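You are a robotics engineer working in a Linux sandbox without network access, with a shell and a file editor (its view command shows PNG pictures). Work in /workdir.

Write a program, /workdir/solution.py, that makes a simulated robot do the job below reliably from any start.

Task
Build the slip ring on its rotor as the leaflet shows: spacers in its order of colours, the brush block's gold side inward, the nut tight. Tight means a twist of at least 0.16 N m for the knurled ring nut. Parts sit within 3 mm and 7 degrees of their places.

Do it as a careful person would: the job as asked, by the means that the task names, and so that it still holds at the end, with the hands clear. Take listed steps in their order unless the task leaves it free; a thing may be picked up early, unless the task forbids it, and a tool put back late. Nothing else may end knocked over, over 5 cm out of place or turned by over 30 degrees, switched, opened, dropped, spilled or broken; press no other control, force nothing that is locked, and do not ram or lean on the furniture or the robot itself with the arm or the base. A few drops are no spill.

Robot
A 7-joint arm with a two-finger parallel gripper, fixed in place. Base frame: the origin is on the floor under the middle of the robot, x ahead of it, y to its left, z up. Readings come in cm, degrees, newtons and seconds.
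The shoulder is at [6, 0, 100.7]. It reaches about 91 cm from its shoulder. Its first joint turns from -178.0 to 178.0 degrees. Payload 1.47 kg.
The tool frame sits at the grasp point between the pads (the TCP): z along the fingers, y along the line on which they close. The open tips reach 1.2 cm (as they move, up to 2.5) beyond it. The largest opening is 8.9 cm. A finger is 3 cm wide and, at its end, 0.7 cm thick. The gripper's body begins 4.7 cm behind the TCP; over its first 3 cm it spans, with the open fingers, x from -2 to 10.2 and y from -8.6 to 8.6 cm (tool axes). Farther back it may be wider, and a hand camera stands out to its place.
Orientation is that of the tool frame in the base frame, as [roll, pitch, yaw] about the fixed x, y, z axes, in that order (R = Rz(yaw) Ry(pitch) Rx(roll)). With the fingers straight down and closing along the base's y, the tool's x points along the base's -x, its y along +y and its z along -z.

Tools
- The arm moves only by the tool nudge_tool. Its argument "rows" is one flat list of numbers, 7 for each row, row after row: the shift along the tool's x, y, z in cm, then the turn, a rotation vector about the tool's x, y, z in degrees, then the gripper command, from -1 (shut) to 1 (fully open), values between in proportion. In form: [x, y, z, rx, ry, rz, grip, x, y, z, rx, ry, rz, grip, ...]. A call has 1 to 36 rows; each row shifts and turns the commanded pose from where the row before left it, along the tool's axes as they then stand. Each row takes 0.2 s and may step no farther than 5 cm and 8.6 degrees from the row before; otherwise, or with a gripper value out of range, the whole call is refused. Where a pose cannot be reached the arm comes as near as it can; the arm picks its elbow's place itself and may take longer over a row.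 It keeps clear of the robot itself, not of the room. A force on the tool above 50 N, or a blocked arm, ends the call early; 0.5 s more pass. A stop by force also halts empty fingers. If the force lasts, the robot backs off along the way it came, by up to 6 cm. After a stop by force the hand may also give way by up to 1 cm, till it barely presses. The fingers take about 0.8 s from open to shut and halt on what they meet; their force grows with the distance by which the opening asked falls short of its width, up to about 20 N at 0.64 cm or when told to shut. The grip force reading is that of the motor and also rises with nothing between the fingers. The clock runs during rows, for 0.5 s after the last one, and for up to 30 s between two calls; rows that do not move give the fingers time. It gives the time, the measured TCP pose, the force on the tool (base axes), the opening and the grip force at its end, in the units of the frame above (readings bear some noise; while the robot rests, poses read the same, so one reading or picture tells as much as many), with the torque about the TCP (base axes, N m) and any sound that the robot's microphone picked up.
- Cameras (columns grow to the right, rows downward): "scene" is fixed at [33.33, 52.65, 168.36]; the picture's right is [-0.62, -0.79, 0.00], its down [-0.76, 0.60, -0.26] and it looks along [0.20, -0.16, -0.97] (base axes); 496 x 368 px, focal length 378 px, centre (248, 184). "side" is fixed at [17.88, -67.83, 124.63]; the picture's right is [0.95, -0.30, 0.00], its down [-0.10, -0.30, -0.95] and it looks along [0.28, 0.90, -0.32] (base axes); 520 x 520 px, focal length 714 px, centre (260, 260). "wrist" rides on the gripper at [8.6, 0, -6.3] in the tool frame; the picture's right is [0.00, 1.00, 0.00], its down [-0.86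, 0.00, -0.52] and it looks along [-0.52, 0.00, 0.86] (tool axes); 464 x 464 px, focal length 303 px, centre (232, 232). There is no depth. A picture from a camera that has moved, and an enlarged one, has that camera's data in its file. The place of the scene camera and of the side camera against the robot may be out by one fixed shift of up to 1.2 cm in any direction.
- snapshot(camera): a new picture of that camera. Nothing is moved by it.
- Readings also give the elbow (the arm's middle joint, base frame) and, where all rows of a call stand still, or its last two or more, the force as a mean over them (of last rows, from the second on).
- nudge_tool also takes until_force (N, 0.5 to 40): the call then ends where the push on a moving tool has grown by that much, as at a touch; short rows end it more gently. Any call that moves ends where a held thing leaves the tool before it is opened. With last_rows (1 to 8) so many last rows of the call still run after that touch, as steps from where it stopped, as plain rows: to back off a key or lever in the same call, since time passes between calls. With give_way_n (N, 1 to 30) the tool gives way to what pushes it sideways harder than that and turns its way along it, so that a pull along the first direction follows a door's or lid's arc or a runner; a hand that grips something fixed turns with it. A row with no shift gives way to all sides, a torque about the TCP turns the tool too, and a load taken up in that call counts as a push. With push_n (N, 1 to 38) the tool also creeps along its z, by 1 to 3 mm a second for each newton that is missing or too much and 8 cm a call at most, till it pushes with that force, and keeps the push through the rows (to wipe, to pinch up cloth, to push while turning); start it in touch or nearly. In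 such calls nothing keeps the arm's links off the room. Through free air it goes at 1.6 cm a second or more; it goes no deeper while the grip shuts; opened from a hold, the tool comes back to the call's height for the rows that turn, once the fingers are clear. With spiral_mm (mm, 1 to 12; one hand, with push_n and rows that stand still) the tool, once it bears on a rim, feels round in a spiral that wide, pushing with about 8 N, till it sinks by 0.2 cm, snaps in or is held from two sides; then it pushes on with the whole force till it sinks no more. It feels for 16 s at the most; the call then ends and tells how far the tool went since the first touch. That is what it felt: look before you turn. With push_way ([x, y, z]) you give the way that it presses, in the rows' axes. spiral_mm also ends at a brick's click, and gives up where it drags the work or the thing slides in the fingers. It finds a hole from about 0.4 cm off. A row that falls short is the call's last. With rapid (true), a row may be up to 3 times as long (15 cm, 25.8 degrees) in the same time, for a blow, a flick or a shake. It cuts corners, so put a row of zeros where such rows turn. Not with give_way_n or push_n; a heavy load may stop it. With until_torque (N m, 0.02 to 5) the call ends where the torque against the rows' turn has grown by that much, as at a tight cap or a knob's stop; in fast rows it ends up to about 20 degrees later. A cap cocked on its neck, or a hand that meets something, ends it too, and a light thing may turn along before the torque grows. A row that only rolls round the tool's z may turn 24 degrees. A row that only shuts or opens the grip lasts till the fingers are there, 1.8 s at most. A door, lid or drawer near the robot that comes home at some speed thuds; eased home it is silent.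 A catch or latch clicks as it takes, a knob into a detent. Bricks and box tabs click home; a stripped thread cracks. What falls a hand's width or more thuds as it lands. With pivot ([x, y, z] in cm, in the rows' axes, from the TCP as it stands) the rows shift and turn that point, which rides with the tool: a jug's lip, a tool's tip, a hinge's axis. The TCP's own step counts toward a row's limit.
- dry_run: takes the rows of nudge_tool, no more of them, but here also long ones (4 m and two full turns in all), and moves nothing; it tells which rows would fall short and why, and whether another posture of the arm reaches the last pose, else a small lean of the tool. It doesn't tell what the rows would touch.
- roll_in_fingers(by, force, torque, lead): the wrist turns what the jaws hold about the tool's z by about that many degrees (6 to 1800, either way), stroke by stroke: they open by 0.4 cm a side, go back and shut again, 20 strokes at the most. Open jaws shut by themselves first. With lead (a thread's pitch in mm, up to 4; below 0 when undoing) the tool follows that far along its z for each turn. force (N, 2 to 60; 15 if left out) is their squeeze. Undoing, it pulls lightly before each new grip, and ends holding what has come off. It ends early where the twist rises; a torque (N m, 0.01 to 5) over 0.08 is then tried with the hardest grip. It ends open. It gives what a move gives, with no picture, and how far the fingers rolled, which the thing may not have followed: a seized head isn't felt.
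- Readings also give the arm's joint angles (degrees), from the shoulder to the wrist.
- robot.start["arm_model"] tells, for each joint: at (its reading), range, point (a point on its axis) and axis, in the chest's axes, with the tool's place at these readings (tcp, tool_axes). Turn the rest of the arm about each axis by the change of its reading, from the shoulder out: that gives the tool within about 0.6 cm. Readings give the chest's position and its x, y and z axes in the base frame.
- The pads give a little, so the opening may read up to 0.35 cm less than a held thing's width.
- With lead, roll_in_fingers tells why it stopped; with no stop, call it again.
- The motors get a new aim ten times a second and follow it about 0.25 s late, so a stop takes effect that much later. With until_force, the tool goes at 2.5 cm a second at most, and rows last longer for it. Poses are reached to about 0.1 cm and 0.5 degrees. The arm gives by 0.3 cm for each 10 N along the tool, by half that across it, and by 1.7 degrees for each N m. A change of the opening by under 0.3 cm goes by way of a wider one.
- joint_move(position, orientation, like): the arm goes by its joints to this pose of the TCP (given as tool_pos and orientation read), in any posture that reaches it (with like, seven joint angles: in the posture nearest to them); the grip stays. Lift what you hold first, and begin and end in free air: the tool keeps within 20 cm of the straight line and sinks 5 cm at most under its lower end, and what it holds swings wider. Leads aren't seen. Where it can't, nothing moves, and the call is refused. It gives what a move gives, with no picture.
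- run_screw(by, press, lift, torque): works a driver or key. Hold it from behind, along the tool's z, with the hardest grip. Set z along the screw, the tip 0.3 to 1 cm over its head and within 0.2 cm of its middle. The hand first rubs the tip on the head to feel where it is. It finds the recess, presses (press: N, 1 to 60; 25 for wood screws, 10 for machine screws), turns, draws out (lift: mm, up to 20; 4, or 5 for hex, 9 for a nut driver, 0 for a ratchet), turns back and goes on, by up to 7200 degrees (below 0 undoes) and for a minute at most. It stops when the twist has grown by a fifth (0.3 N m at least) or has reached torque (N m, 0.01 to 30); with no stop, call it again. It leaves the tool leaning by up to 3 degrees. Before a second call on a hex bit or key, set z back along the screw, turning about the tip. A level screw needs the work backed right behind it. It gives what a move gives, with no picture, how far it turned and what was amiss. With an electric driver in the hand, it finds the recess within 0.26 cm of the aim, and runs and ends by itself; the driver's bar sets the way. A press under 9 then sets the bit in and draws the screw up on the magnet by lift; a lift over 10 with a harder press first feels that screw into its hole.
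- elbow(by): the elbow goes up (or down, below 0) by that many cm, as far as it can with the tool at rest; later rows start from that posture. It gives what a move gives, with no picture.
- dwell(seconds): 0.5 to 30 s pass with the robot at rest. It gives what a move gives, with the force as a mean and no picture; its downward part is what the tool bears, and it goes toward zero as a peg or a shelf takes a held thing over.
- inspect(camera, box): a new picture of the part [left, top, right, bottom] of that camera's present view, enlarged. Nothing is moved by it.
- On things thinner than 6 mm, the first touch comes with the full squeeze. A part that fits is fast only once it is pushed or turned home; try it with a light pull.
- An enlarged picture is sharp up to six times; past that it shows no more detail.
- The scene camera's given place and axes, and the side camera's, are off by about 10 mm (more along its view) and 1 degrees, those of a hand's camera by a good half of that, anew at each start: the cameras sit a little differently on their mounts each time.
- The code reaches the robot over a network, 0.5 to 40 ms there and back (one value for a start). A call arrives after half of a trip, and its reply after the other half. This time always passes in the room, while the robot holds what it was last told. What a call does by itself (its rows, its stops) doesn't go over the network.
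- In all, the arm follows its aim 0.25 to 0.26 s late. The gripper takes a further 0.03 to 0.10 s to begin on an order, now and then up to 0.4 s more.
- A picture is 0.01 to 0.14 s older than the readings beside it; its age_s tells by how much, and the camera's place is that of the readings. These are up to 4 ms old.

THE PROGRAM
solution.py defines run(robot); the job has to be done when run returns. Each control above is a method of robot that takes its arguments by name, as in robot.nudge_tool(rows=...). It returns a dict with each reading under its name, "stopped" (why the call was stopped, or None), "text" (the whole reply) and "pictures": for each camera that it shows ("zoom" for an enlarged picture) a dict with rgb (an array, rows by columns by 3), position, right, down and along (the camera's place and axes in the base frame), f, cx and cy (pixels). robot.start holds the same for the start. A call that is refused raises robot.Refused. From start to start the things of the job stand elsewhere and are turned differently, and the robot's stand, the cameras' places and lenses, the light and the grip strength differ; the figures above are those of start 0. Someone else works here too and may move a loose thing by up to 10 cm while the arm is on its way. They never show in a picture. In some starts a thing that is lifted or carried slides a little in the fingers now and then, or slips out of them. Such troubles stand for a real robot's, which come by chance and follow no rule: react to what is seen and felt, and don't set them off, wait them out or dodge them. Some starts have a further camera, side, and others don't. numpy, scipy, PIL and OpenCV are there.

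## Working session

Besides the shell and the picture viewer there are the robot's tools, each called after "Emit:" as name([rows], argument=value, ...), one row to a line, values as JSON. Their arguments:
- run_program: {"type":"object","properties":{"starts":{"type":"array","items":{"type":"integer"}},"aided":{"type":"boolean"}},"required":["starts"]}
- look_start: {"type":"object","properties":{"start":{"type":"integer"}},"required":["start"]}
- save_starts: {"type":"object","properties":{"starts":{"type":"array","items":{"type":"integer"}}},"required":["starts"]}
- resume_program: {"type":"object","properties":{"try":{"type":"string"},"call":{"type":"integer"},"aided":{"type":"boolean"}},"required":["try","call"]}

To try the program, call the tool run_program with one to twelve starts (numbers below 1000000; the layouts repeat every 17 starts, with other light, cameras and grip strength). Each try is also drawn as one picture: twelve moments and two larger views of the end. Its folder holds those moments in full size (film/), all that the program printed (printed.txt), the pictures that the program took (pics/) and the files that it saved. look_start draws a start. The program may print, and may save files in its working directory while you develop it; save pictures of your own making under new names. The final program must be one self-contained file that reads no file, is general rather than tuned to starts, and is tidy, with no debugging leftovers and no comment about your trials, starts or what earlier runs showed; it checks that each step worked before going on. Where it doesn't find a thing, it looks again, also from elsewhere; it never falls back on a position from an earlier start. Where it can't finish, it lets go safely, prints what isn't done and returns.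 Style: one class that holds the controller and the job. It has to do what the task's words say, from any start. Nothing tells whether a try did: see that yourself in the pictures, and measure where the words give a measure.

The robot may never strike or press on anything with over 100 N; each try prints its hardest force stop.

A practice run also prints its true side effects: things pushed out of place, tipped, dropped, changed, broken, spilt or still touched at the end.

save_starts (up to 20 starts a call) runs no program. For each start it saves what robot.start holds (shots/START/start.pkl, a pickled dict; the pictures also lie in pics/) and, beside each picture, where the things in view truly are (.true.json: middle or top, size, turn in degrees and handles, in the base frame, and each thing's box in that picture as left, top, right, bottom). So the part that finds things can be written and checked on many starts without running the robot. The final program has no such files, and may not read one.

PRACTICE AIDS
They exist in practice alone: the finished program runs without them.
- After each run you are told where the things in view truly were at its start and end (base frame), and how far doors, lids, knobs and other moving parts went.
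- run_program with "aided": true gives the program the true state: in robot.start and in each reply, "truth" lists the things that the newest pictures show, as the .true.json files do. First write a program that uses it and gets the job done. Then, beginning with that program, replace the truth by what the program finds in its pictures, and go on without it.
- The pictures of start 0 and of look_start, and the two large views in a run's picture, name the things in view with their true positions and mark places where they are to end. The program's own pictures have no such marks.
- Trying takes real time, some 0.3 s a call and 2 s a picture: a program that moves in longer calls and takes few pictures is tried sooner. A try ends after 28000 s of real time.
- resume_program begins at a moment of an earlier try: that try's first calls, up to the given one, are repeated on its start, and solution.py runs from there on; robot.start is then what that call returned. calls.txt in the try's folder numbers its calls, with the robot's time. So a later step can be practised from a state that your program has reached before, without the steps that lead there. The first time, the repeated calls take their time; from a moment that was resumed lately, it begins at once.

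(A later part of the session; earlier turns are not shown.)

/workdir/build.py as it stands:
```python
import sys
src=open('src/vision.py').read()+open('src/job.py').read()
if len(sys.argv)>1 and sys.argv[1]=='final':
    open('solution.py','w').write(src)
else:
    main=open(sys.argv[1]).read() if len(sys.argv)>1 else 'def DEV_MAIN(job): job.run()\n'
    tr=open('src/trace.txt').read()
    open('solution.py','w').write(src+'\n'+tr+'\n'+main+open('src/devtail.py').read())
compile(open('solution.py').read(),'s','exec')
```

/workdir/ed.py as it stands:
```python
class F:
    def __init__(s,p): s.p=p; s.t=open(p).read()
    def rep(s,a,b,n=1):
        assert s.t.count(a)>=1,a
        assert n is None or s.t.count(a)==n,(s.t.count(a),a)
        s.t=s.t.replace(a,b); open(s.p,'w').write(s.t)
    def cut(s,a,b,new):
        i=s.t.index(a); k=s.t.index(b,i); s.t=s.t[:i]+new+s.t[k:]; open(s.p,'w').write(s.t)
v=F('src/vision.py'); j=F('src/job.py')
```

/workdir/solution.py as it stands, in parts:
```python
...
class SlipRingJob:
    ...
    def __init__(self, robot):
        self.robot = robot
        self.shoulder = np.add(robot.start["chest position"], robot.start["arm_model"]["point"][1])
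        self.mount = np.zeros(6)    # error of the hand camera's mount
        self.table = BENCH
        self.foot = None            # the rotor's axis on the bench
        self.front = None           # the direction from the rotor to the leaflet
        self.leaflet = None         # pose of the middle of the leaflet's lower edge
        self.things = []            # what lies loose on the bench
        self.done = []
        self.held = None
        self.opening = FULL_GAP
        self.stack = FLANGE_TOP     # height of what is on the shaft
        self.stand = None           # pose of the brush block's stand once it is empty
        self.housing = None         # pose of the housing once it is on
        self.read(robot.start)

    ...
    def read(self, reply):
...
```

Emit:
run_program(starts=[416,501,502,503,504,505,506,507,508,509,510,511])

```text
start 416: the program ran to its end; ended at 743 s after 335 calls; force stops 0; side effects: none; picture: runs/032_start416/film.png
truly, at the start (base frame, cm): ball bearing middle [30.2, 58.1, 74.5], turned -28.0 degrees; red spacer middle [49.1, 23.1, 74.4], turned 12.0 degrees; brass contact ring middle [62.6, 32.7, 74.4], turned 66.0 degrees; purple spacer middle [33.4, 36.6, 74.4], turned 124.0 degrees; brass contact ring middle [38.2, 47.4, 74.4], turned -56.0 degrees; green spacer middle [38.2, 39.6, 74.4], turned -139.0 degrees; brass contact ring middle [44.8, 51.4, 74.4], turned -162.0 degrees; blue spacer middle [43.8, 62.3, 74.4], turned -161.0 degrees; ball bearing middle [29.1, 41.8, 74.5], turned -122.0 degrees; clear housing middle [41.7, 30.8, 77.9], turned 41.0 degrees; orange brush block middle [61.2, 14.2, 77.7], turned -28.0 degrees; end cover middle [76.4, 21.4, 74.4], turned -4.0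 degrees; knurled ring nut middle [58.9, 25.9, 74.6], turned -118.0 degrees; slip ring rotor middle [52.0, 35.0, 80.4], turned -45.0 degrees; scrap tray middle [15.9, 59.0, 75.4], turned -45.0 degrees
truly, at the end (base frame, cm): ball bearing middle [52.0, 35.0, 83.7], turned -28.0 degrees; red spacer middle [52.0, 35.0, 77.8], turned 32.0 degrees; brass contact ring middle [52.0, 35.0, 78.6], turned 75.0 degrees; purple spacer middle [52.0, 35.0, 79.5], turned 150.0 degrees; brass contact ring middle [51.9, 35.0, 80.3], turned -74.0 degrees; green spacer middle [52.0, 35.0, 81.1], turned 179.0 degrees; brass contact ring middle [52.0, 35.0, 82.0], turned -177.0 degrees; blue spacer middle [52.0, 35.0, 82.8], turned 168.0 degrees; ball bearing middle [52.0, 35.0, 76.9], turned -166.0 degrees; clear housing middle [51.6, 34.6, 80.3], turned -45.0 degrees; orange brush block middle [50.2, 33.2, 80.5], turned -44.0 degrees; end cover middle [52.0, 35.0, 84.7], turned 17.0 degrees; knurled ring nut middle [52.0, 35.0, 85.8], turned -101.0 degrees; slip ring rotor middle [52.0, 35.0, 80.4], turned -45.0 degrees; brush stand middle [61.2, 14.2, 74.9], turned -28.0 degrees; leaflet middle [71.8, 53.1, 87.3], turned -45.0 degrees
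The slip ring is built and its nut is tight.

start 501: the program ran to its end; ended at 735 s after 342 calls; force stops 0; side effects: none; picture: runs/032_start501/film.png
truly, at the start (base frame, cm): ball bearing middle [30.2, 58.1, 74.5], turned -28.0 degrees; red spacer middle [49.1, 23.1, 74.4], turned 12.0 degrees; brass contact ring middle [62.6, 32.7, 74.4], turned 66.0 degrees; purple spacer middle [33.4, 36.6, 74.4], turned 124.0 degrees; brass contact ring middle [38.2, 47.4, 74.4], turned -56.0 degrees; green spacer middle [38.2, 39.6, 74.4], turned -139.0 degrees; brass contact ring middle [44.8, 51.4, 74.4], turned -162.0 degrees; blue spacer middle [43.8, 62.3, 74.4], turned -161.0 degrees; ball bearing middle [29.1, 41.8, 74.5], turned -122.0 degrees; clear housing middle [41.7, 30.8, 77.9], turned 41.0 degrees; orange brush block middle [61.2, 14.2, 77.7], turned -28.0 degrees; end cover middle [76.4, 21.4, 74.4], turned -4.0 degrees; knurled ring nut middle [58.9, 25.9, 74.6], turned -118.0 degrees; black clamp knob middle [4.6, 68.9, 83.2], turned -45.0 degrees; blue contact lid middle [4.6, 68.9, 81.7], turned -45.0 degrees; scorched cell middle [4.6, 67.0, 78.2], turned -45.0 degrees
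truly, at the end (base frame, cm): ball bearing middle [52.0, 35.0, 76.9], turned -29.0 degrees; red spacer middle [52.0, 35.0, 77.8], turned 22.0 degrees; brass contact ring middle [52.0, 35.0, 78.6], turned 115.0 degrees; purple spacer middle [52.0, 35.0, 79.5], turned 156.0 degrees; brass contact ring middle [52.0, 35.0, 80.3], turned -74.0 degrees; green spacer middle [52.0, 35.0, 81.1], turned 180.0 degrees; brass contact ring middle [51.9, 35.0, 82.0], turned -177.0 degrees; blue spacer middle [52.0, 35.0, 82.8], turned 180.0 degrees; ball bearing middle [52.0, 35.0, 83.7], turned -143.0 degrees; clear housing middle [51.6, 34.6, 80.3], turned -44.0 degrees; orange brush block middle [50.2, 33.1, 80.5], turned -44.0 degrees; end cover middle [52.0, 35.0, 84.7], turned 17.0 degrees; knurled ring nut middle [52.0, 35.0, 85.8], turned -100.0 degrees; slip ring rotor middle [52.0, 35.0, 80.4], turned -44.0 degrees; brush stand middle [61.2, 14.1, 74.9], turned -28.0 degrees; leaflet middle [71.8, 53.1, 87.3], turned -45.0 degrees
The slip ring is built and its nut is tight.

start 502: the program ran to its end; ended at 764 s after 343 calls; force stops 0; side effects: none; picture: runs/032_start502/film.png
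truly, at the start (base frame, cm): ball bearing middle [28.7, 44.9, 74.5], turned 36.0 degrees; red spacer middle [13.1, 44.5, 74.4], turned -79.0 degrees; brass contact ring middle [35.5, 24.7, 74.4], turned 105.0 degrees; purple spacer middle [42.2, 28.6, 74.4], turned 151.0 degrees; brass contact ring middle [45.0, 38.1, 74.4], turned -96.0 degrees; green spacer middle [21.3, 41.8, 74.4], turned -37.0 degrees; brass contact ring middle [16.4, 57.2, 74.4], turned 110.0 degrees; blue spacer middle [34.8, 46.5, 74.4], turned -158.0 degrees; ball bearing middle [8.2, 38.7, 74.5], turned 57.0 degrees; clear housing middle [39.7, 19.7, 77.9], turned 47.0 degrees; orange brush block middle [49.1, 27.1, 77.7], turned -40.0 degrees; end cover middle [31.9, 14.7, 74.4], turned 59.0 degrees; knurled ring nut middle [36.0, 39.0, 74.6], turned 44.0 degrees; slip ring rotor middle [30.8, 35.0, 80.4], turned -45.0 degrees; leaflet middle [50.1, 54.4, 87.3], turned -45.0 degrees; brush stand middle [49.1, 27.1, 74.9], turned -40.0 degrees
truly, at the end (base frame, cm): ball bearing middle [30.8, 35.0, 76.9], turned 29.0 degrees; red spacer middle [30.8, 35.0, 77.8], turned -102.0 degrees; brass contact ring middle [30.7, 35.0, 80.3], turned 21.0 degrees; purple spacer middle [30.8, 35.0, 79.5], turned 179.0 degrees; brass contact ring middle [30.8, 35.0, 78.6], turned -28.0 degrees; green spacer middle [30.8, 35.0, 81.1], turned -50.0 degrees; brass contact ring middle [30.8, 35.0, 82.0], turned 108.0 degrees; blue spacer middle [30.8, 35.0, 82.8], turned 159.0 degrees; ball bearing middle [30.8, 35.0, 83.7], turned 25.0 degrees; clear housing middle [30.4, 34.6, 80.3], turned -46.0 degrees; orange brush block middle [28.9, 33.2, 80.5], turned -46.0 degrees; end cover middle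 [30.7, 35.0, 84.7], turned 84.0 degrees; knurled ring nut middle [30.8, 35.0, 85.8], turned -111.0 degrees; slip ring rotor middle [30.8, 35.0, 80.4], turned -44.0 degrees; brush stand middle [49.1, 27.2, 74.9], turned -40.0 degrees; leaflet middle [50.1, 54.4, 87.3], turned -45.0 degrees
The slip ring is built and its nut is tight.

start 503: the program ran to its end; ended at 860 s after 380 calls; force stops 0; side effects: none; picture: runs/032_start503/film.png
truly, at the start (base frame, cm): ball bearing middle [34.5, -21.3, 74.5], turned 152.0 degrees; red spacer middle [28.7, -33.1, 74.4], turned 154.0 degrees; brass contact ring middle [37.7, -41.8, 74.4], turned -91.0 degrees; purple spacer middle [20.2, -36.4, 74.4], turned -46.0 degrees; brass contact ring middle [22.7, -31.0, 74.4], turned 124.0 degrees; green spacer middle [41.9, -36.3, 74.4], turned -100.0 degrees; brass contact ring middle [51.3, -29.0, 74.4], turned -59.0 degrees; blue spacer middle [46.8, -23.1, 74.4], turned 33.0 degrees; ball bearing middle [15.1, -43.5, 74.5], turned -54.0 degrees; clear housing middle [33.5, -53.8, 77.9], turned -85.0 degrees; orange brush block middle [17.8, -50.7, 77.7], turned -173.0 degrees; end cover middle [6.7, -60.9, 74.4], turned -32.0 degrees; knurled ring nut middle [5.9, -52.7, 74.6], turned 9.0 degrees; scrap tray middle [52.0, -8.8, 75.4], turned -135.0 degrees; slip ring rotor middle [27.9, -44.9, 80.4], turned -135.0 degrees; black clamp knob middle [61.9, 2.5, 83.2], turned -135.0 degrees
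truly, at the end (base frame, cm): ball bearing middle [28.0, -44.9, 83.7], turned 129.0 degrees; red spacer middle [28.0, -44.9, 77.8], turned 152.0 degrees; brass contact ring middle [27.9, -44.9, 80.3], turned -149.0 degrees; purple spacer middle [27.9, -44.9, 79.5], turned -31.0 degrees; brass contact ring middle [28.0, -44.9, 78.6], turned 127.0 degrees; green spacer middle [27.9, -44.9, 81.1], turned -116.0 degrees; brass contact ring middle [27.9, -44.9, 82.0], turned -87.0 degrees; blue spacer middle [27.9, -44.9, 82.8], turned 4.0 degrees; ball bearing middle [28.0, -44.9, 76.9], turned 9.0 degrees; clear housing middle [27.6, -44.4, 80.3], turned -136.0 degrees; orange brush block middle [26.2, -43.0, 80.5], turned -136.0 degrees; end cover middle [27.9, -44.9, 84.7], turned -8.0 degrees; knurled ring nut middle [27.9, -44.9, 85.8], turned 44.0 degrees; slip ring rotor middle [27.9, -44.9, 80.4], turned -136.0 degrees; brush stand middle [17.7, -50.7, 74.9], turned -173.0 degrees; leaflet middle [44.7, -65.1, 87.3], turned -133.0 degrees
The slip ring is built and its nut is tight.

start 504: the program ran to its end; ended at 801 s after 351 calls; force stops 0; side effects: none; picture: runs/032_start504/film.png
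truly, at the start (base frame, cm): ball bearing middle [69.4, 28.0, 74.5], turned 24.0 degrees; red spacer middle [39.8, 60.9, 74.4], turned -125.0 degrees; brass contact ring middle [66.1, 16.5, 74.4], turned 68.0 degrees; purple spacer middle [35.8, 38.1, 74.4], turned -115.0 degrees; brass contact ring middle [39.0, 46.6, 74.4], turned 46.0 degrees; green spacer middle [59.3, 40.9, 74.4], turned 134.0 degrees; brass contact ring middle [47.6, 45.1, 74.4], turned -82.0 degrees; blue spacer middle [33.6, 43.4, 74.4], turned 45.0 degrees; ball bearing middle [60.1, 32.7, 74.5], turned 91.0 degrees; clear housing middle [66.0, 37.9, 77.9], turned -5.0 degrees; orange brush block middle [60.5, 23.9, 77.7], turned -73.0 degrees; end cover middle [64.5, 4.3, 74.4], turned -45.0 degrees; knurled ring nut middle [52.4, 22.7, 74.6], turned 47.0 degrees
truly, at the end (base frame, cm): ball bearing middle [51.9, 35.0, 83.7], turned 40.0 degrees; red spacer middle [51.9, 35.0, 77.8], turned -167.0 degrees; brass contact ring middle [51.9, 35.0, 82.0], turned 101.0 degrees; purple spacer middle [51.9, 35.0, 79.5], turned 179.0 degrees; brass contact ring middle [51.9, 35.0, 80.3], turned 30.0 degrees; green spacer middle [52.0, 35.0, 81.1], turned -3.0 degrees; brass contact ring middle [51.9, 35.0, 78.6], turned -69.0 degrees; blue spacer middle [51.9, 35.0, 82.8], turned 27.0 degrees; ball bearing middle [51.9, 35.0, 76.9], turned 123.0 degrees; clear housing middle [51.5, 34.6, 80.3], turned -45.0 degrees; orange brush block middle [50.1, 33.1, 80.5], turned -45.0 degrees; end cover middle [51.9, 35.0, 84.7], turned -12.0 degrees; knurled ring nut middle [51.9, 35.0, 85.8], turned 70.0 degrees; slip ring rotor middle [52.0, 35.0, 80.4], turned -45.0 degrees; brush stand middle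 [60.4, 23.9, 74.9], turned -73.0 degrees; leaflet middle [71.3, 54.4, 87.3], turned -45.0 degrees
The slip ring is built and its nut is tight.

start 505: the program ran to its end; ended at 778 s after 346 calls; force stops 0; side effects: none; picture: runs/032_start505/film.png
truly, at the start (base frame, cm): ball bearing middle [46.9, 30.5, 74.5], turned -63.0 degrees; red spacer middle [27.5, 36.9, 74.4], turned 79.0 degrees; brass contact ring middle [31.4, 47.0, 74.4], turned -95.0 degrees; purple spacer middle [23.6, 52.4, 74.4], turned -77.0 degrees; brass contact ring middle [41.5, 21.5, 74.4], turned 73.0 degrees; green spacer middle [35.7, 55.1, 74.4], turned -95.0 degrees; brass contact ring middle [42.2, 43.7, 74.4], turned -170.0 degrees; blue spacer middle [21.2, 44.9, 74.4], turned 69.0 degrees; ball bearing middle [29.6, 27.4, 74.5], turned 94.0 degrees; clear housing middle [61.3, 28.3, 77.9], turned 76.0 degrees; orange brush block middle [54.5, 23.6, 77.7], turned -37.0 degrees; end cover middle [60.5, 16.4, 74.4], turned 94.0 degrees; knurled ring nut middle [48.2, 19.9, 74.6], turned -45.0 degrees; slip ring rotor middle [37.8, 35.0, 80.4], turned -45.0 degrees; brush stand middle [54.5, 23.6, 74.9], turned -37.0 degrees; leaflet middle [57.2, 54.4, 87.3], turned -45.0 degrees
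truly, at the end (base frame, cm): ball bearing middle [37.8, 35.0, 76.9], turned -67.0 degrees; red spacer middle [37.8, 35.0, 77.8], turned 100.0 degrees; brass contact ring middle [37.8, 35.1, 80.3], turned -109.0 degrees; purple spacer middle [37.8, 35.0, 79.5], turned -101.0 degrees; brass contact ring middle [37.8, 35.0, 82.0], turned 89.0 degrees; green spacer middle [37.8, 35.0, 81.1], turned 177.0 degrees; brass contact ring middle [37.8, 35.0, 78.6], turned 161.0 degrees; blue spacer middle [37.8, 35.0, 82.8], turned 45.0 degrees; ball bearing middle [37.8, 35.0, 83.7], turned 87.0 degrees; clear housing middle [37.4, 34.6, 80.3], turned -46.0 degrees; orange brush block middle [36.0, 33.2, 80.5], turned -46.0 degrees; end cover middle [37.8, 35.0, 84.7], turned 124.0 degrees; knurled ring nut middle [37.8, 35.0, 85.8], turned -16.0 degrees; slip ring rotor middle [37.8, 35.0, 80.4], turned -45.0 degrees; brush stand middle [54.5, 23.6, 74.9], turned -37.0 degrees; leaflet middle [57.2, 54.4, 87.3], turned -45.0 degrees
The slip ring is built and its nut is tight.

start 506: the program ran to its end; ended at 756 s after 345 calls; force stops 0; side effects: none; picture: runs/032_start506/film.png
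truly, at the start (base frame, cm): ball bearing middle [48.9, 49.3, 74.5], turned -64.0 degrees; red spacer middle [45.9, 23.5, 74.4], turned 113.0 degrees; brass contact ring middle [55.0, 20.8, 74.4], turned -143.0 degrees; purple spacer middle [81.7, 19.3, 74.4], turned -127.0 degrees; brass contact ring middle [32.7, 48.5, 74.4], turned 67.0 degrees; green spacer middle [69.4, 33.6, 74.4], turned 7.0 degrees; brass contact ring middle [38.6, 51.9, 74.4], turned -57.0 degrees; blue spacer middle [59.5, 45.7, 74.4], turned -21.0 degrees; ball bearing middle [66.1, 28.3, 74.5], turned -129.0 degrees; clear housing middle [61.2, 14.6, 77.9], turned -144.0 degrees; orange brush block middle [68.5, 11.7, 77.7], turned -49.0 degrees; end cover middle [44.8, 31.2, 74.4], turned -26.0 degrees; knurled ring nut middle [60.8, 37.6, 74.6], turned 180.0 degrees; scrap tray middle [19.4, 55.5, 75.4], turned -45.0 degrees; slip ring rotor middle [55.5, 31.5, 80.4], turned -45.0 degrees
truly, at the end (base frame, cm): ball bearing middle [55.5, 31.5, 83.7], turned -111.0 degrees; red spacer middle [55.5, 31.4, 77.8], turned 130.0 degrees; brass contact ring middle [55.5, 31.5, 78.6], turned -112.0 degrees; purple spacer middle [55.5, 31.5, 79.5], turned -109.0 degrees; brass contact ring middle [55.5, 31.5, 80.3], turned 38.0 degrees; green spacer middle [55.5, 31.4, 81.1], turned 40.0 degrees; brass contact ring middle [55.5, 31.4, 82.0], turned -83.0 degrees; blue spacer middle [55.5, 31.4, 82.8], turned -30.0 degrees; ball bearing middle [55.5, 31.5, 76.9], turned -122.0 degrees; clear housing middle [55.1, 31.0, 80.3], turned -42.0 degrees; orange brush block middle [53.8, 29.5, 80.5], turned -42.0 degrees; end cover middle [55.5, 31.5, 84.7], turned -142.0 degrees; knurled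 ring nut middle [55.5, 31.5, 85.8], turned 174.0 degrees; slip ring rotor middle [55.5, 31.5, 80.4], turned -45.0 degrees; brush stand middle [68.4, 11.7, 74.9], turned -49.0 degrees; leaflet middle [74.6, 49.9, 87.3], turned -45.0 degrees
The slip ring is built and its nut is tight.

start 507: the program ran to its end; ended at 716 s after 331 calls; force stops 0; side effects: none; picture: runs/032_start507/film.png
truly, at the start (base frame, cm): ball bearing middle [54.9, -33.6, 74.5], turned 158.0 degrees; red spacer middle [15.4, -42.8, 74.4], turned 117.0 degrees; brass contact ring middle [24.0, -61.9, 74.4], turned 24.0 degrees; purple spacer middle [39.0, -34.6, 74.4], turned -32.0 degrees; brass contact ring middle [28.4, -58.4, 74.4], turned -132.0 degrees; green spacer middle [24.3, -31.0, 74.4], turned -61.0 degrees; brass contact ring middle [44.5, -39.1, 74.4], turned -7.0 degrees; blue spacer middle [47.4, -29.1, 74.4], turned -24.0 degrees; ball bearing middle [16.2, -50.8, 74.5], turned -149.0 degrees; clear housing middle [36.8, -49.3, 77.9], turned -148.0 degrees; orange brush block middle [15.6, -61.8, 77.7], turned -146.0 degrees; end cover middle [4.1, -59.5, 74.4], turned 153.0 degrees; knurled ring nut middle [6.8, -51.5, 74.6], turned 150.0 degrees; slip ring rotor middle [27.9, -44.9, 80.4], turned -135.0 degrees; brush stand middle [15.6, -61.8, 74.9], turned -146.0 degrees
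truly, at the end (base frame, cm): ball bearing middle [27.9, -44.9, 83.7], turned -151.0 degrees; red spacer middle [27.9, -44.9, 77.8], turned 129.0 degrees; brass contact ring middle [27.9, -44.9, 80.3], turned 94.0 degrees; purple spacer middle [27.9, -44.9, 79.5], turned -53.0 degrees; brass contact ring middle [27.9, -44.9, 78.6], turned -73.0 degrees; green spacer middle [27.9, -44.9, 81.1], turned -80.0 degrees; brass contact ring middle [27.9, -44.9, 82.0], turned -25.0 degrees; blue spacer middle [27.9, -44.9, 82.8], turned -53.0 degrees; ball bearing middle [27.9, -44.9, 76.9], turned -147.0 degrees; clear housing middle [27.5, -44.5, 80.3], turned -137.0 degrees; orange brush block middle [26.1, -43.0, 80.5], turned -137.0 degrees; end cover middle [27.9, -44.9, 84.7], turned -179.0 degrees; knurled ring nut middle [27.9, -44.9, 85.8], turned -177.0 degrees; slip ring rotor middle [27.9, -44.9, 80.4], turned -135.0 degrees; brush stand middle [15.8, -61.7, 74.9], turned -146.0 degrees; leaflet middle [49.0, -62.0, 87.3], turned -135.0 degrees
The slip ring is built and its nut is tight.

start 508: the program ran to its end; ended at 1017 s after 444 calls; force stops 0; side effects: none; picture: runs/032_start508/film.png
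truly, at the start (base frame, cm): ball bearing middle [50.4, 51.5, 74.5], turned 4.0 degrees; red spacer middle [40.1, 49.6, 74.4], turned 85.0 degrees; brass contact ring middle [54.6, 46.5, 74.4], turned 70.0 degrees; purple spacer middle [34.2, 45.3, 74.4], turned 112.0 degrees; brass contact ring middle [27.0, 40.6, 74.4], turned -160.0 degrees; green spacer middle [42.9, 32.4, 74.4], turned 48.0 degrees; brass contact ring middle [59.2, 43.8, 74.4], turned 135.0 degrees; blue spacer middle [66.5, 36.2, 74.4], turned -150.0 degrees; ball bearing middle [40.2, 40.8, 74.5], turned -32.0 degrees; clear housing middle [64.3, 12.9, 77.9], turned -73.0 degrees; orange brush block middle [73.7, 29.0, 77.7], turned -13.0 degrees; end cover middle [55.8, 17.8, 74.4], turned 26.0 degrees; knurled ring nut middle [48.2, 26.2, 74.6], turned 131.0 degrees
truly, at the end (base frame, cm): ball bearing middle [52.0, 35.0, 83.7], turned 53.0 degrees; red spacer middle [52.0, 35.0, 77.8], turned 72.0 degrees; brass contact ring middle [52.0, 35.0, 78.6], turned 131.0 degrees; purple spacer middle [52.0, 35.0, 79.5], turned 88.0 degrees; brass contact ring middle [52.0, 35.0, 82.0], turned 179.0 degrees; green spacer middle [52.0, 35.0, 81.1], turned 23.0 degrees; brass contact ring middle [52.0, 35.0, 80.3], turned -179.0 degrees; blue spacer middle [52.0, 35.0, 82.8], turned -118.0 degrees; ball bearing middle [52.0, 35.0, 76.9], turned -48.0 degrees; clear housing middle [51.6, 34.6, 80.3], turned -47.0 degrees; orange brush block middle [50.1, 33.2, 80.5], turned -47.0 degrees; end cover middle [52.0, 35.0, 84.7], turned 43.0 degrees; knurled ring nut middle [52.0, 35.0, 85.8], turned -73.0 degrees; slip ring rotor middle [52.0, 35.0, 80.4], turned -46.0 degrees; brush stand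 middle [73.7, 29.0, 74.9], turned -13.0 degrees; leaflet middle [72.0, 52.7, 87.3], turned -43.0 degrees
The slip ring is built and its nut is tight.

start 509: the program ran to its end; ended at 741 s after 334 calls; force stops 0; side effects: none; picture: runs/032_start509/film.png
truly, at the start (base frame, cm): ball bearing middle [44.2, 23.1, 74.5], turned 159.0 degrees; red spacer middle [46.1, 51.6, 74.4], turned 64.0 degrees; brass contact ring middle [34.0, 67.8, 74.4], turned 180.0 degrees; purple spacer middle [52.0, 40.6, 74.4], turned 82.0 degrees; brass contact ring middle [49.9, 31.4, 74.4], turned 123.0 degrees; green spacer middle [21.9, 56.9, 74.4], turned -55.0 degrees; brass contact ring middle [28.7, 51.7, 74.4], turned -64.0 degrees; blue spacer middle [31.5, 57.0, 74.4], turned -46.0 degrees; ball bearing middle [16.9, 50.0, 74.5], turned 145.0 degrees; clear housing middle [39.3, 54.8, 77.9], turned -23.0 degrees; orange brush block middle [54.5, 17.6, 77.7], turned -16.0 degrees; end cover middle [34.8, 32.8, 74.4], turned -30.0 degrees; knurled ring nut middle [29.9, 45.0, 74.6], turned 104.0 degrees; slip ring rotor middle [41.4, 38.5, 80.4], turned -45.0 degrees; leaflet middle [60.7, 57.9, 87.3], turned -45.0 degrees; brush stand middle [54.5, 17.6, 74.9], turned -16.0 degrees
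truly, at the end (base frame, cm): ball bearing middle [41.4, 38.6, 76.9], turned 177.0 degrees; red spacer middle [41.4, 38.6, 77.8], turned 158.0 degrees; brass contact ring middle [41.3, 38.5, 82.0], turned -178.0 degrees; purple spacer middle [41.4, 38.5, 79.5], turned 119.0 degrees; brass contact ring middle [41.4, 38.5, 78.6], turned 134.0 degrees; green spacer middle [41.4, 38.5, 81.1], turned -79.0 degrees; brass contact ring middle [41.3, 38.5, 80.3], turned -80.0 degrees; blue spacer middle [41.4, 38.5, 82.8], turned -142.0 degrees; ball bearing middle [41.4, 38.5, 83.7], turned 118.0 degrees; clear housing middle [41.0, 38.1, 80.3], turned -43.0 degrees; orange brush block middle [39.6, 36.6, 80.5], turned -42.0 degrees; end cover middle [41.4, 38.5, 84.7], turned -69.0 degrees; knurled ring nut middle [41.4, 38.5, 85.8], turned 99.0 degrees; slip ring rotor middle [41.4, 38.5, 80.4], turned -43.0 degrees; brush stand middle [54.5, 17.6, 74.9], turned -16.0 degrees; leaflet middle [60.7, 57.9, 87.3], turned -45.0 degrees
The slip ring is built and its nut is tight.

start 510: the program ran to its end; ended at 757 s after 352 calls; force stops 0; side effects: none; picture: runs/032_start510/film.png
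truly, at the start (base frame, cm): ball bearing middle [48.5, 54.0, 74.5], turned -68.0 degrees; red spacer middle [56.3, 52.7, 74.4], turned -137.0 degrees; brass contact ring middle [58.9, 45.4, 74.4], turned 113.0 degrees; purple spacer middle [46.4, 30.5, 74.4], turned -125.0 degrees; brass contact ring middle [69.1, 54.3, 74.4], turned 53.0 degrees; green spacer middle [65.0, 43.3, 74.4], turned 36.0 degrees; brass contact ring middle [49.8, 39.6, 74.4], turned 134.0 degrees; blue spacer middle [44.6, 47.6, 74.4], turned 29.0 degrees; ball bearing middle [59.0, 61.8, 74.5], turned 29.0 degrees; clear housing middle [63.5, 22.8, 77.9], turned 6.0 degrees; orange brush block middle [57.1, 19.9, 77.7], turned -124.0 degrees; end cover middle [49.3, 11.5, 74.4], turned -76.0 degrees; knurled ring nut middle [50.8, 24.8, 74.6], turned 75.0 degrees; slip ring rotor middle [56.5, 33.0, 80.4], turned -90.0 degrees
truly, at the end (base frame, cm): ball bearing middle [56.5, 33.0, 76.9], turned -87.0 degrees; red spacer middle [56.5, 33.0, 77.8], turned -158.0 degrees; brass contact ring middle [56.5, 33.0, 78.6], turned 114.0 degrees; purple spacer middle [56.5, 33.0, 79.5], turned -144.0 degrees; brass contact ring middle [56.5, 33.0, 82.0], turned 45.0 degrees; green spacer middle [56.5, 33.0, 81.1], turned 33.0 degrees; brass contact ring middle [56.5, 33.0, 80.3], turned 174.0 degrees; blue spacer middle [56.5, 33.0, 82.8], turned 12.0 degrees; ball bearing middle [56.5, 33.0, 83.7], turned 12.0 degrees; clear housing middle [55.9, 33.1, 80.3], turned -93.0 degrees; orange brush block middle [53.9, 33.2, 80.5], turned -94.0 degrees; end cover middle [56.5, 33.0, 84.7], turned -59.0 degrees; knurled ring nut middle [56.5, 33.0, 85.8], turned -143.0 degrees; slip ring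 rotor middle [56.5, 33.0, 80.4], turned -91.0 degrees; brush stand middle [57.1, 19.9, 74.9], turned -124.0 degrees; leaflet middle [83.9, 33.0, 87.3], turned -90.0 degrees
The slip ring is built and its nut is tight.

start 511: the program ran to its end; ended at 772 s after 342 calls; force stops 0; side effects: none; picture: runs/032_start511/film.png
truly, at the start (base frame, cm): ball bearing middle [28.5, 31.4, 74.5], turned 9.0 degrees; red spacer middle [50.6, 30.5, 74.4], turned -163.0 degrees; brass contact ring middle [35.0, 44.3, 74.4], turned 167.0 degrees; purple spacer middle [15.5, 45.1, 74.4], turned -66.0 degrees; brass contact ring middle [48.9, 42.3, 74.4], turned -71.0 degrees; green spacer middle [24.1, 58.3, 74.4], turned 166.0 degrees; brass contact ring middle [20.9, 53.0, 74.4], turned -34.0 degrees; blue spacer middle [29.3, 47.3, 74.4], turned -65.0 degrees; ball bearing middle [14.0, 52.0, 74.5], turned 37.0 degrees; clear housing middle [57.0, 15.3, 77.9], turned 138.0 degrees; orange brush block middle [59.2, 25.5, 77.7], turned -42.0 degrees; end cover middle [39.6, 49.4, 74.4], turned 81.0 degrees; knurled ring nut middle [43.0, 25.4, 74.6], turned -76.0 degrees; slip ring rotor middle [37.8, 35.0, 80.4], turned -45.0 degrees; brush stand middle [59.2, 25.5, 74.9], turned -42.0 degrees; leaflet middle [57.2, 54.4, 87.3], turned -45.0 degrees
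truly, at the end (base frame, cm): ball bearing middle [37.8, 35.0, 76.9], turned -1.0 degrees; red spacer middle [37.8, 35.0, 77.8], turned -149.0 degrees; brass contact ring middle [37.8, 35.0, 80.3], turned 119.0 degrees; purple spacer middle [37.8, 35.0, 79.5], turned -95.0 degrees; brass contact ring middle [37.8, 35.0, 78.6], turned 92.0 degrees; green spacer middle [37.8, 35.0, 81.1], turned 152.0 degrees; brass contact ring middle [37.8, 35.0, 82.0], turned -60.0 degrees; blue spacer middle [37.8, 35.0, 82.8], turned -79.0 degrees; ball bearing middle [37.8, 35.0, 83.7], turned -5.0 degrees; clear housing middle [37.4, 34.6, 80.3], turned -43.0 degrees; orange brush block middle [36.0, 33.1, 80.5], turned -43.0 degrees; end cover middle [37.8, 35.0, 84.7], turned 25.0 degrees; knurled ring nut middle [37.8, 35.0, 85.8], turned -53.0 degrees; slip ring rotor middle [37.8, 35.0, 80.4], turned -44.0 degrees; brush stand middle [59.1, 25.6, 74.9], turned -42.0 degrees; leaflet middle [57.2, 54.4, 87.3], turned -45.0 degrees
The slip ring is built and its nut is tight.
```

```bash
cd /workdir && N=10 python3 lg.py 032; cat runs/032_start510/printed.txt | head; ls runs/032_start510
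```

```text
== 032_start416 ok turns 0.1 -0.7 0.1
 L42 v14 read_leaflet() -> None
== 032_start501 ok turns 0.2 -0.4 1.0
 L86 v18 ring_lift(bearing) -> -0.27
== 032_start502 ok turns -1.1 -0.2 -0.1
 L248 v37 NEW green [18.89 48.05] 0.9
 L249 v37 take_ring(<green at=[21.22 41.77 73.94]>) -> False
== 032_start503 ok turns 0.2 0.5 -0.6
 L150 v27 NEW brass [ 27.53 -32.26] 2.5
 L373 v51 #202 nudge n8  t361.8 [46.87, -22.96, 87.52] [180.0, -0.4, -29.5] gap0.0 stopped in row 8: the held thing left the tool; the commanded pose 
 L382 v54 NEW blue [ 46.69 -22.85] 2.8
 L565 v78 #306 nudge n4 {'push_n': 8, 'spiral_mm': 3, } t601.5 [25.33, -42.25, 84.48] [179.7, -0.6, -42.9] gap2.0 the tool went since the first touch:
== 032_start504 ok turns -0.4 0.1 -0.2
 L140 v24 #77 nudge n8  t156.0 [47.6, 45.18, 91.04] [-179.8, 0.1, 47.4] gap0.0 stopped in row 8: the held thing left the tool; the commanded pose is n
 L149 v27 NEW brass [44.22 47.03] 2.6; block [72.79 38.59] 0.5
 L194 v33 ring_lift(brass) -> -0.30
== 032_start505 ok turns -5.5 -0.8 0.1 -1.6
 L362 v49 NEW bearing [23.99 31.3 ] 0.9
 L363 v49 take_ring(<bearing at=[29.55 27.44 74.11]>) -> False
 L523 v69 #278 nudge n4 {'push_n': 8, 'spiral_mm': 3, } t517.6 [35.13, 32.29, 84.44] [-179.8, -0.8, 47.1] gap1.99 the tool went since the first touch:
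== 032_start506 ok turns -0.4 -4.3 3.1 3.5
 L167 v27 NEW nut [100.88  13.86] 0.6
== 032_start507 ok turns 0.1 -1.4 -0.1
 L82 v18 ring_lift(bearing) -> -0.26
== 032_start508 ok turns -0.6 -1.3 -2.5
 L140 v24 #77 nudge n8  t157.1 [54.78, 46.56, 90.89] [-179.8, 0.1, -6.1] gap0.0 heard: thud
 L148 v27 NEW brass [54.69 46.63] 2.5
 L332 v47 #179 nudge n8  t336.1 [50.71, 35.94, 91.05] [179.9, 0.1, 39.7] gap0.04 heard: thud stopped in row 8: the held thing left the tool; the comma
 L339 v50 ring_lift(brass) -> None
 L345 v50 press([51.99 34.99 82.42], 37.26) -> None
 L351 v53 ring_lift(brass) -> None
 L358 v56 NEW brass [41.31 41.24] 2.6
 L385 v60 #214 nudge n8  t418.9 [41.5, 41.45, 90.98] [-179.8, 0.2, 49.2] gap0.04 heard: thud
 L393 v63 NEW brass [41.63 40.67] 2.5
 L498 v75 #275 nudge n8  t532.7 [50.34, 51.44, 90.8] [-180.0, 0.0, 109.1] gap0.01 stopped in row 8: the held thing left the tool; the commanded pose i
== 032_start509 ok turns 0.1 0.5 2.3
 L381 v49 HELD bearing True [-0.03  0.07  3.09] moved [0.   0.07 0.48] tilt -0.1 (-0.0) spin -0.0 looks 1 q 0.97
== 032_start510 ok turns -0.6 -2.9 -3.9
 L59 v16 grasp(([58.74 61.55 76.96], 49.47, 35), 3.20) -> False
 L60 v16 take_ring(<bearing at=[58.98 61.82 73.99]>) -> False
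 L65 v17 NEW bearing [61.23 56.31] 0.9
 L392 v51 take_ring(<bearing at=[58.98 61.82 73.99]>) -> False
 L442 v58 NEW block [56.46 -6.43] 1.0
== 032_start511 ok turns -0.5 0.5 1.5
The slip ring is built and its nut is tight.
calls.txt
film
film.png
log.txt
pics
printed.txt
solution.py
views.pkl
```

View /workdir/runs/032_start416/film.png

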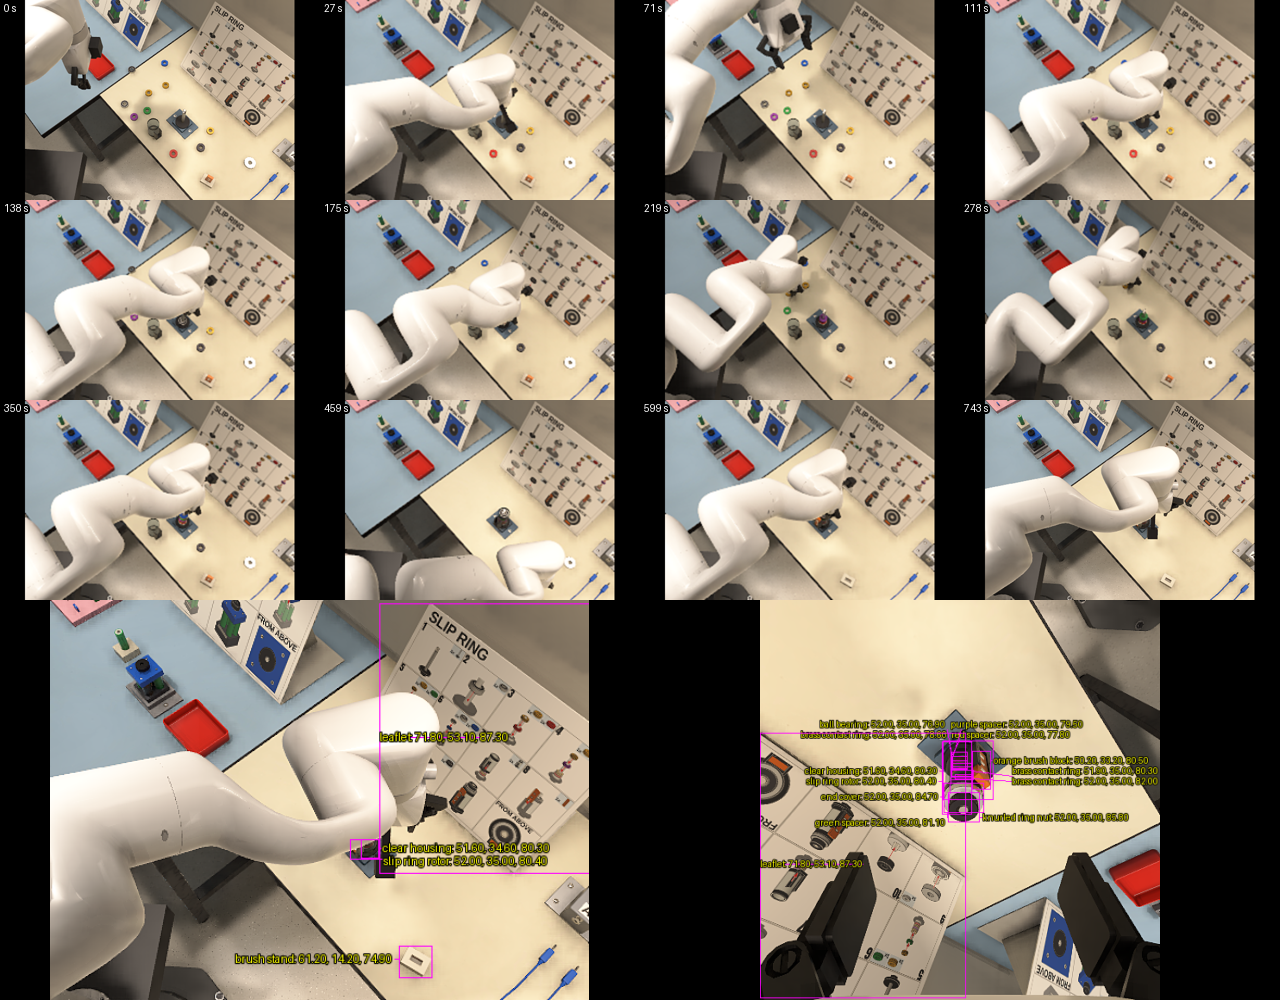

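```bash
cd /workdir && mkdir -p src_old7 && cp src/*.py src_old7/ && python3 build.py final && wc solution.py && python3 -m pyflakes solution.py 2>&1 | head; awk 'length>120' solution.py | wc -l; grep -n "open(\|pickle\|log(\|print(\|truth\|import " solution.py; grep -n "#" solution.py | cut -c1-150; md5sum solution.py
cat > chk.py <<'EOF'
import sys,glob
for r in sorted(glob.glob(f'runs/{sys.argv[1]}*')):
    c=open(r+'/calls.txt').read()
    print(r, open(r+'/printed.txt').read().strip()[-90:], '| left:',c.count('left the tool'),'thud:',c.count('thud'),'lines',c.count('\n'))
EOF
head -c 900 runs/032_start508/calls.txt; grep -c "left the tool" runs/032_start508/calls.txt
```

```text
 1686 10744 85471 solution.py
python3.13: No module named pyflakes
0
2:from contextlib import suppress
3:from types import SimpleNamespace as Record
5:import cv2
6:import numpy as np
7:from scipy.ndimage import gaussian_filter1d, maximum_filter
8:from scipy.optimize import least_squares
9:from scipy.spatial.transform import Rotation
192:    return -60 * np.log(rgb.mean(-1) + 20)
1679:            print("The slip ring is built and its nut is tight.")
1681:            print(f"Stopped at {steps[0]}: {trouble}. Not done: {', '.join(steps)}.")
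13:# The hand, with its camera's place and direction in the tool frame.
18:# The kit: parts as (radius, height), the rotor's heights above the bench.
23:OUTLINES = {"housing": [(2.5, 7.9), (3.6, 5.7)], "block": [(1.3, 7.1), (2.8, 1.9)]}    # with pocket or stand
32:NUT_TORQUES = (0.2,) * 6 + (0.18,) * 3 + (0.17,) * 2    # N m, call by call; a weak grip may slip before the higher one
34:# The bench's rough height, which the calibration refines.
37:# The leaflet: its lean, half its width, its height, its line spacing, and how far right of its middle the spacers show.
41:# What stands round the rotor, placed (back, left) from it. Boxes have half their depth and width, and their height:
42:# the holder's plate and socket, then a tray and a row of sockets of the neighbouring jobs, whose leaflets follow.
47:# Geometry
103:# Pictures
213:# Shapes and the fitting of their poses
256:        if abs(eye[2]) < 0.25 * np.linalg.norm(eye):    # seen edge on, the circles on its face merge into one line
272:# The block's rounded edges make it look slimmer from aslant than it does face on, between the fingers.
384:# Finding things
633:# The hand
683:        self.mount = np.zeros(6)    # error of the hand camera's mount
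685:        self.foot = None            # the rotor's axis on the bench
686:        self.front = None           # the direction from the rotor to the leaflet
687:        self.leaflet = None         # pose of the middle of the leaflet's lower edge
688:        self.things = []            # what lies loose on the bench
692:        self.stack = FLANGE_TOP     # height of what is on the shaft
693:        self.stand = None           # pose of the brush block's stand once it is empty
694:        self.housing = None         # pose of the housing once it is on
697:    # Arm and gripper
802:    # Choosing poses
869:    # Looking
971:    # What lies on the bench
1037:    # Holding
1120:        if abs(origin[2] - held.origin[2]) < 0.28:    # one view judges depth too poorly to tell so small a slide
1199:    # The rings
1279:    # The housing and the brush block
1448:    # The nut
1485:    # Parts that have fallen
1628:    # The job
59c541348aaeca2f19b424c0b686c5f9  solution.py
1 0.8 s nudge_tool
2 5.9 s nudge_tool
3 5.9 s snapshot
4 8.2 s nudge_tool
5 8.2 s snapshot
6 11.3 s nudge_tool
7 11.3 s snapshot
8 13.9 s nudge_tool
9 13.9 s snapshot
10 14.1 s inspect
11 17.6 s nudge_tool
12 17.6 s snapshot
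13 17.9 s inspect
14 21.2 s nudge_tool
15 21.2 s snapshot
16 21.6 s inspect
17 29.7 s nudge_tool
18 32.0 s nudge_tool
19 32.0 s snapshot
20 32.3 s inspect
21 35.4 s nudge_tool
22 35.4 s snapshot
23 35.7 s inspect
24 55.7 s nudge_tool
25 55.7 s inspect
26 63.7 s nudge_tool
27 66.2 s nudge_tool
28 66.2 s inspect
29 80.5 s nudge_tool
30 80.5 s snapshot
31 85.7 s nudge_tool
32 85.7 s inspect
33 87.3 s nudge_tool
34 88.0 s nudge_tool
35 89.6 s nudge_tool
36 91.3 s nudge_tool
37 93.4 s nudge_tool
38 95.0 s nudge_tool
39 95.0 s inspect
40 96.6 s nudge_tool
41 98.1 s nudge_tool
42 98.8 s nudge_tool
43 101.9 s nudge_tool
44 105.9 s nudge_tool
45 106.8 s nudge_tool
46 108.1 s 0
```

```bash
cd /workdir && cat > e3.py <<'EOF'
from ed import *
j.rep('''            self.held = None
            raise InterruptedError("it slipped out of the fingers")
''','''            self.held = None
            print("A part has slipped out of the fingers.")
            raise InterruptedError("it slipped out of the fingers")
''')
EOF
python3 e3.py && python3 build.py final && python3 -c "import solution" && md5sum solution.py && cp solution.py final_a.py
```

```text
09d8e5694f5822afba537c349098355e  solution.py
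```

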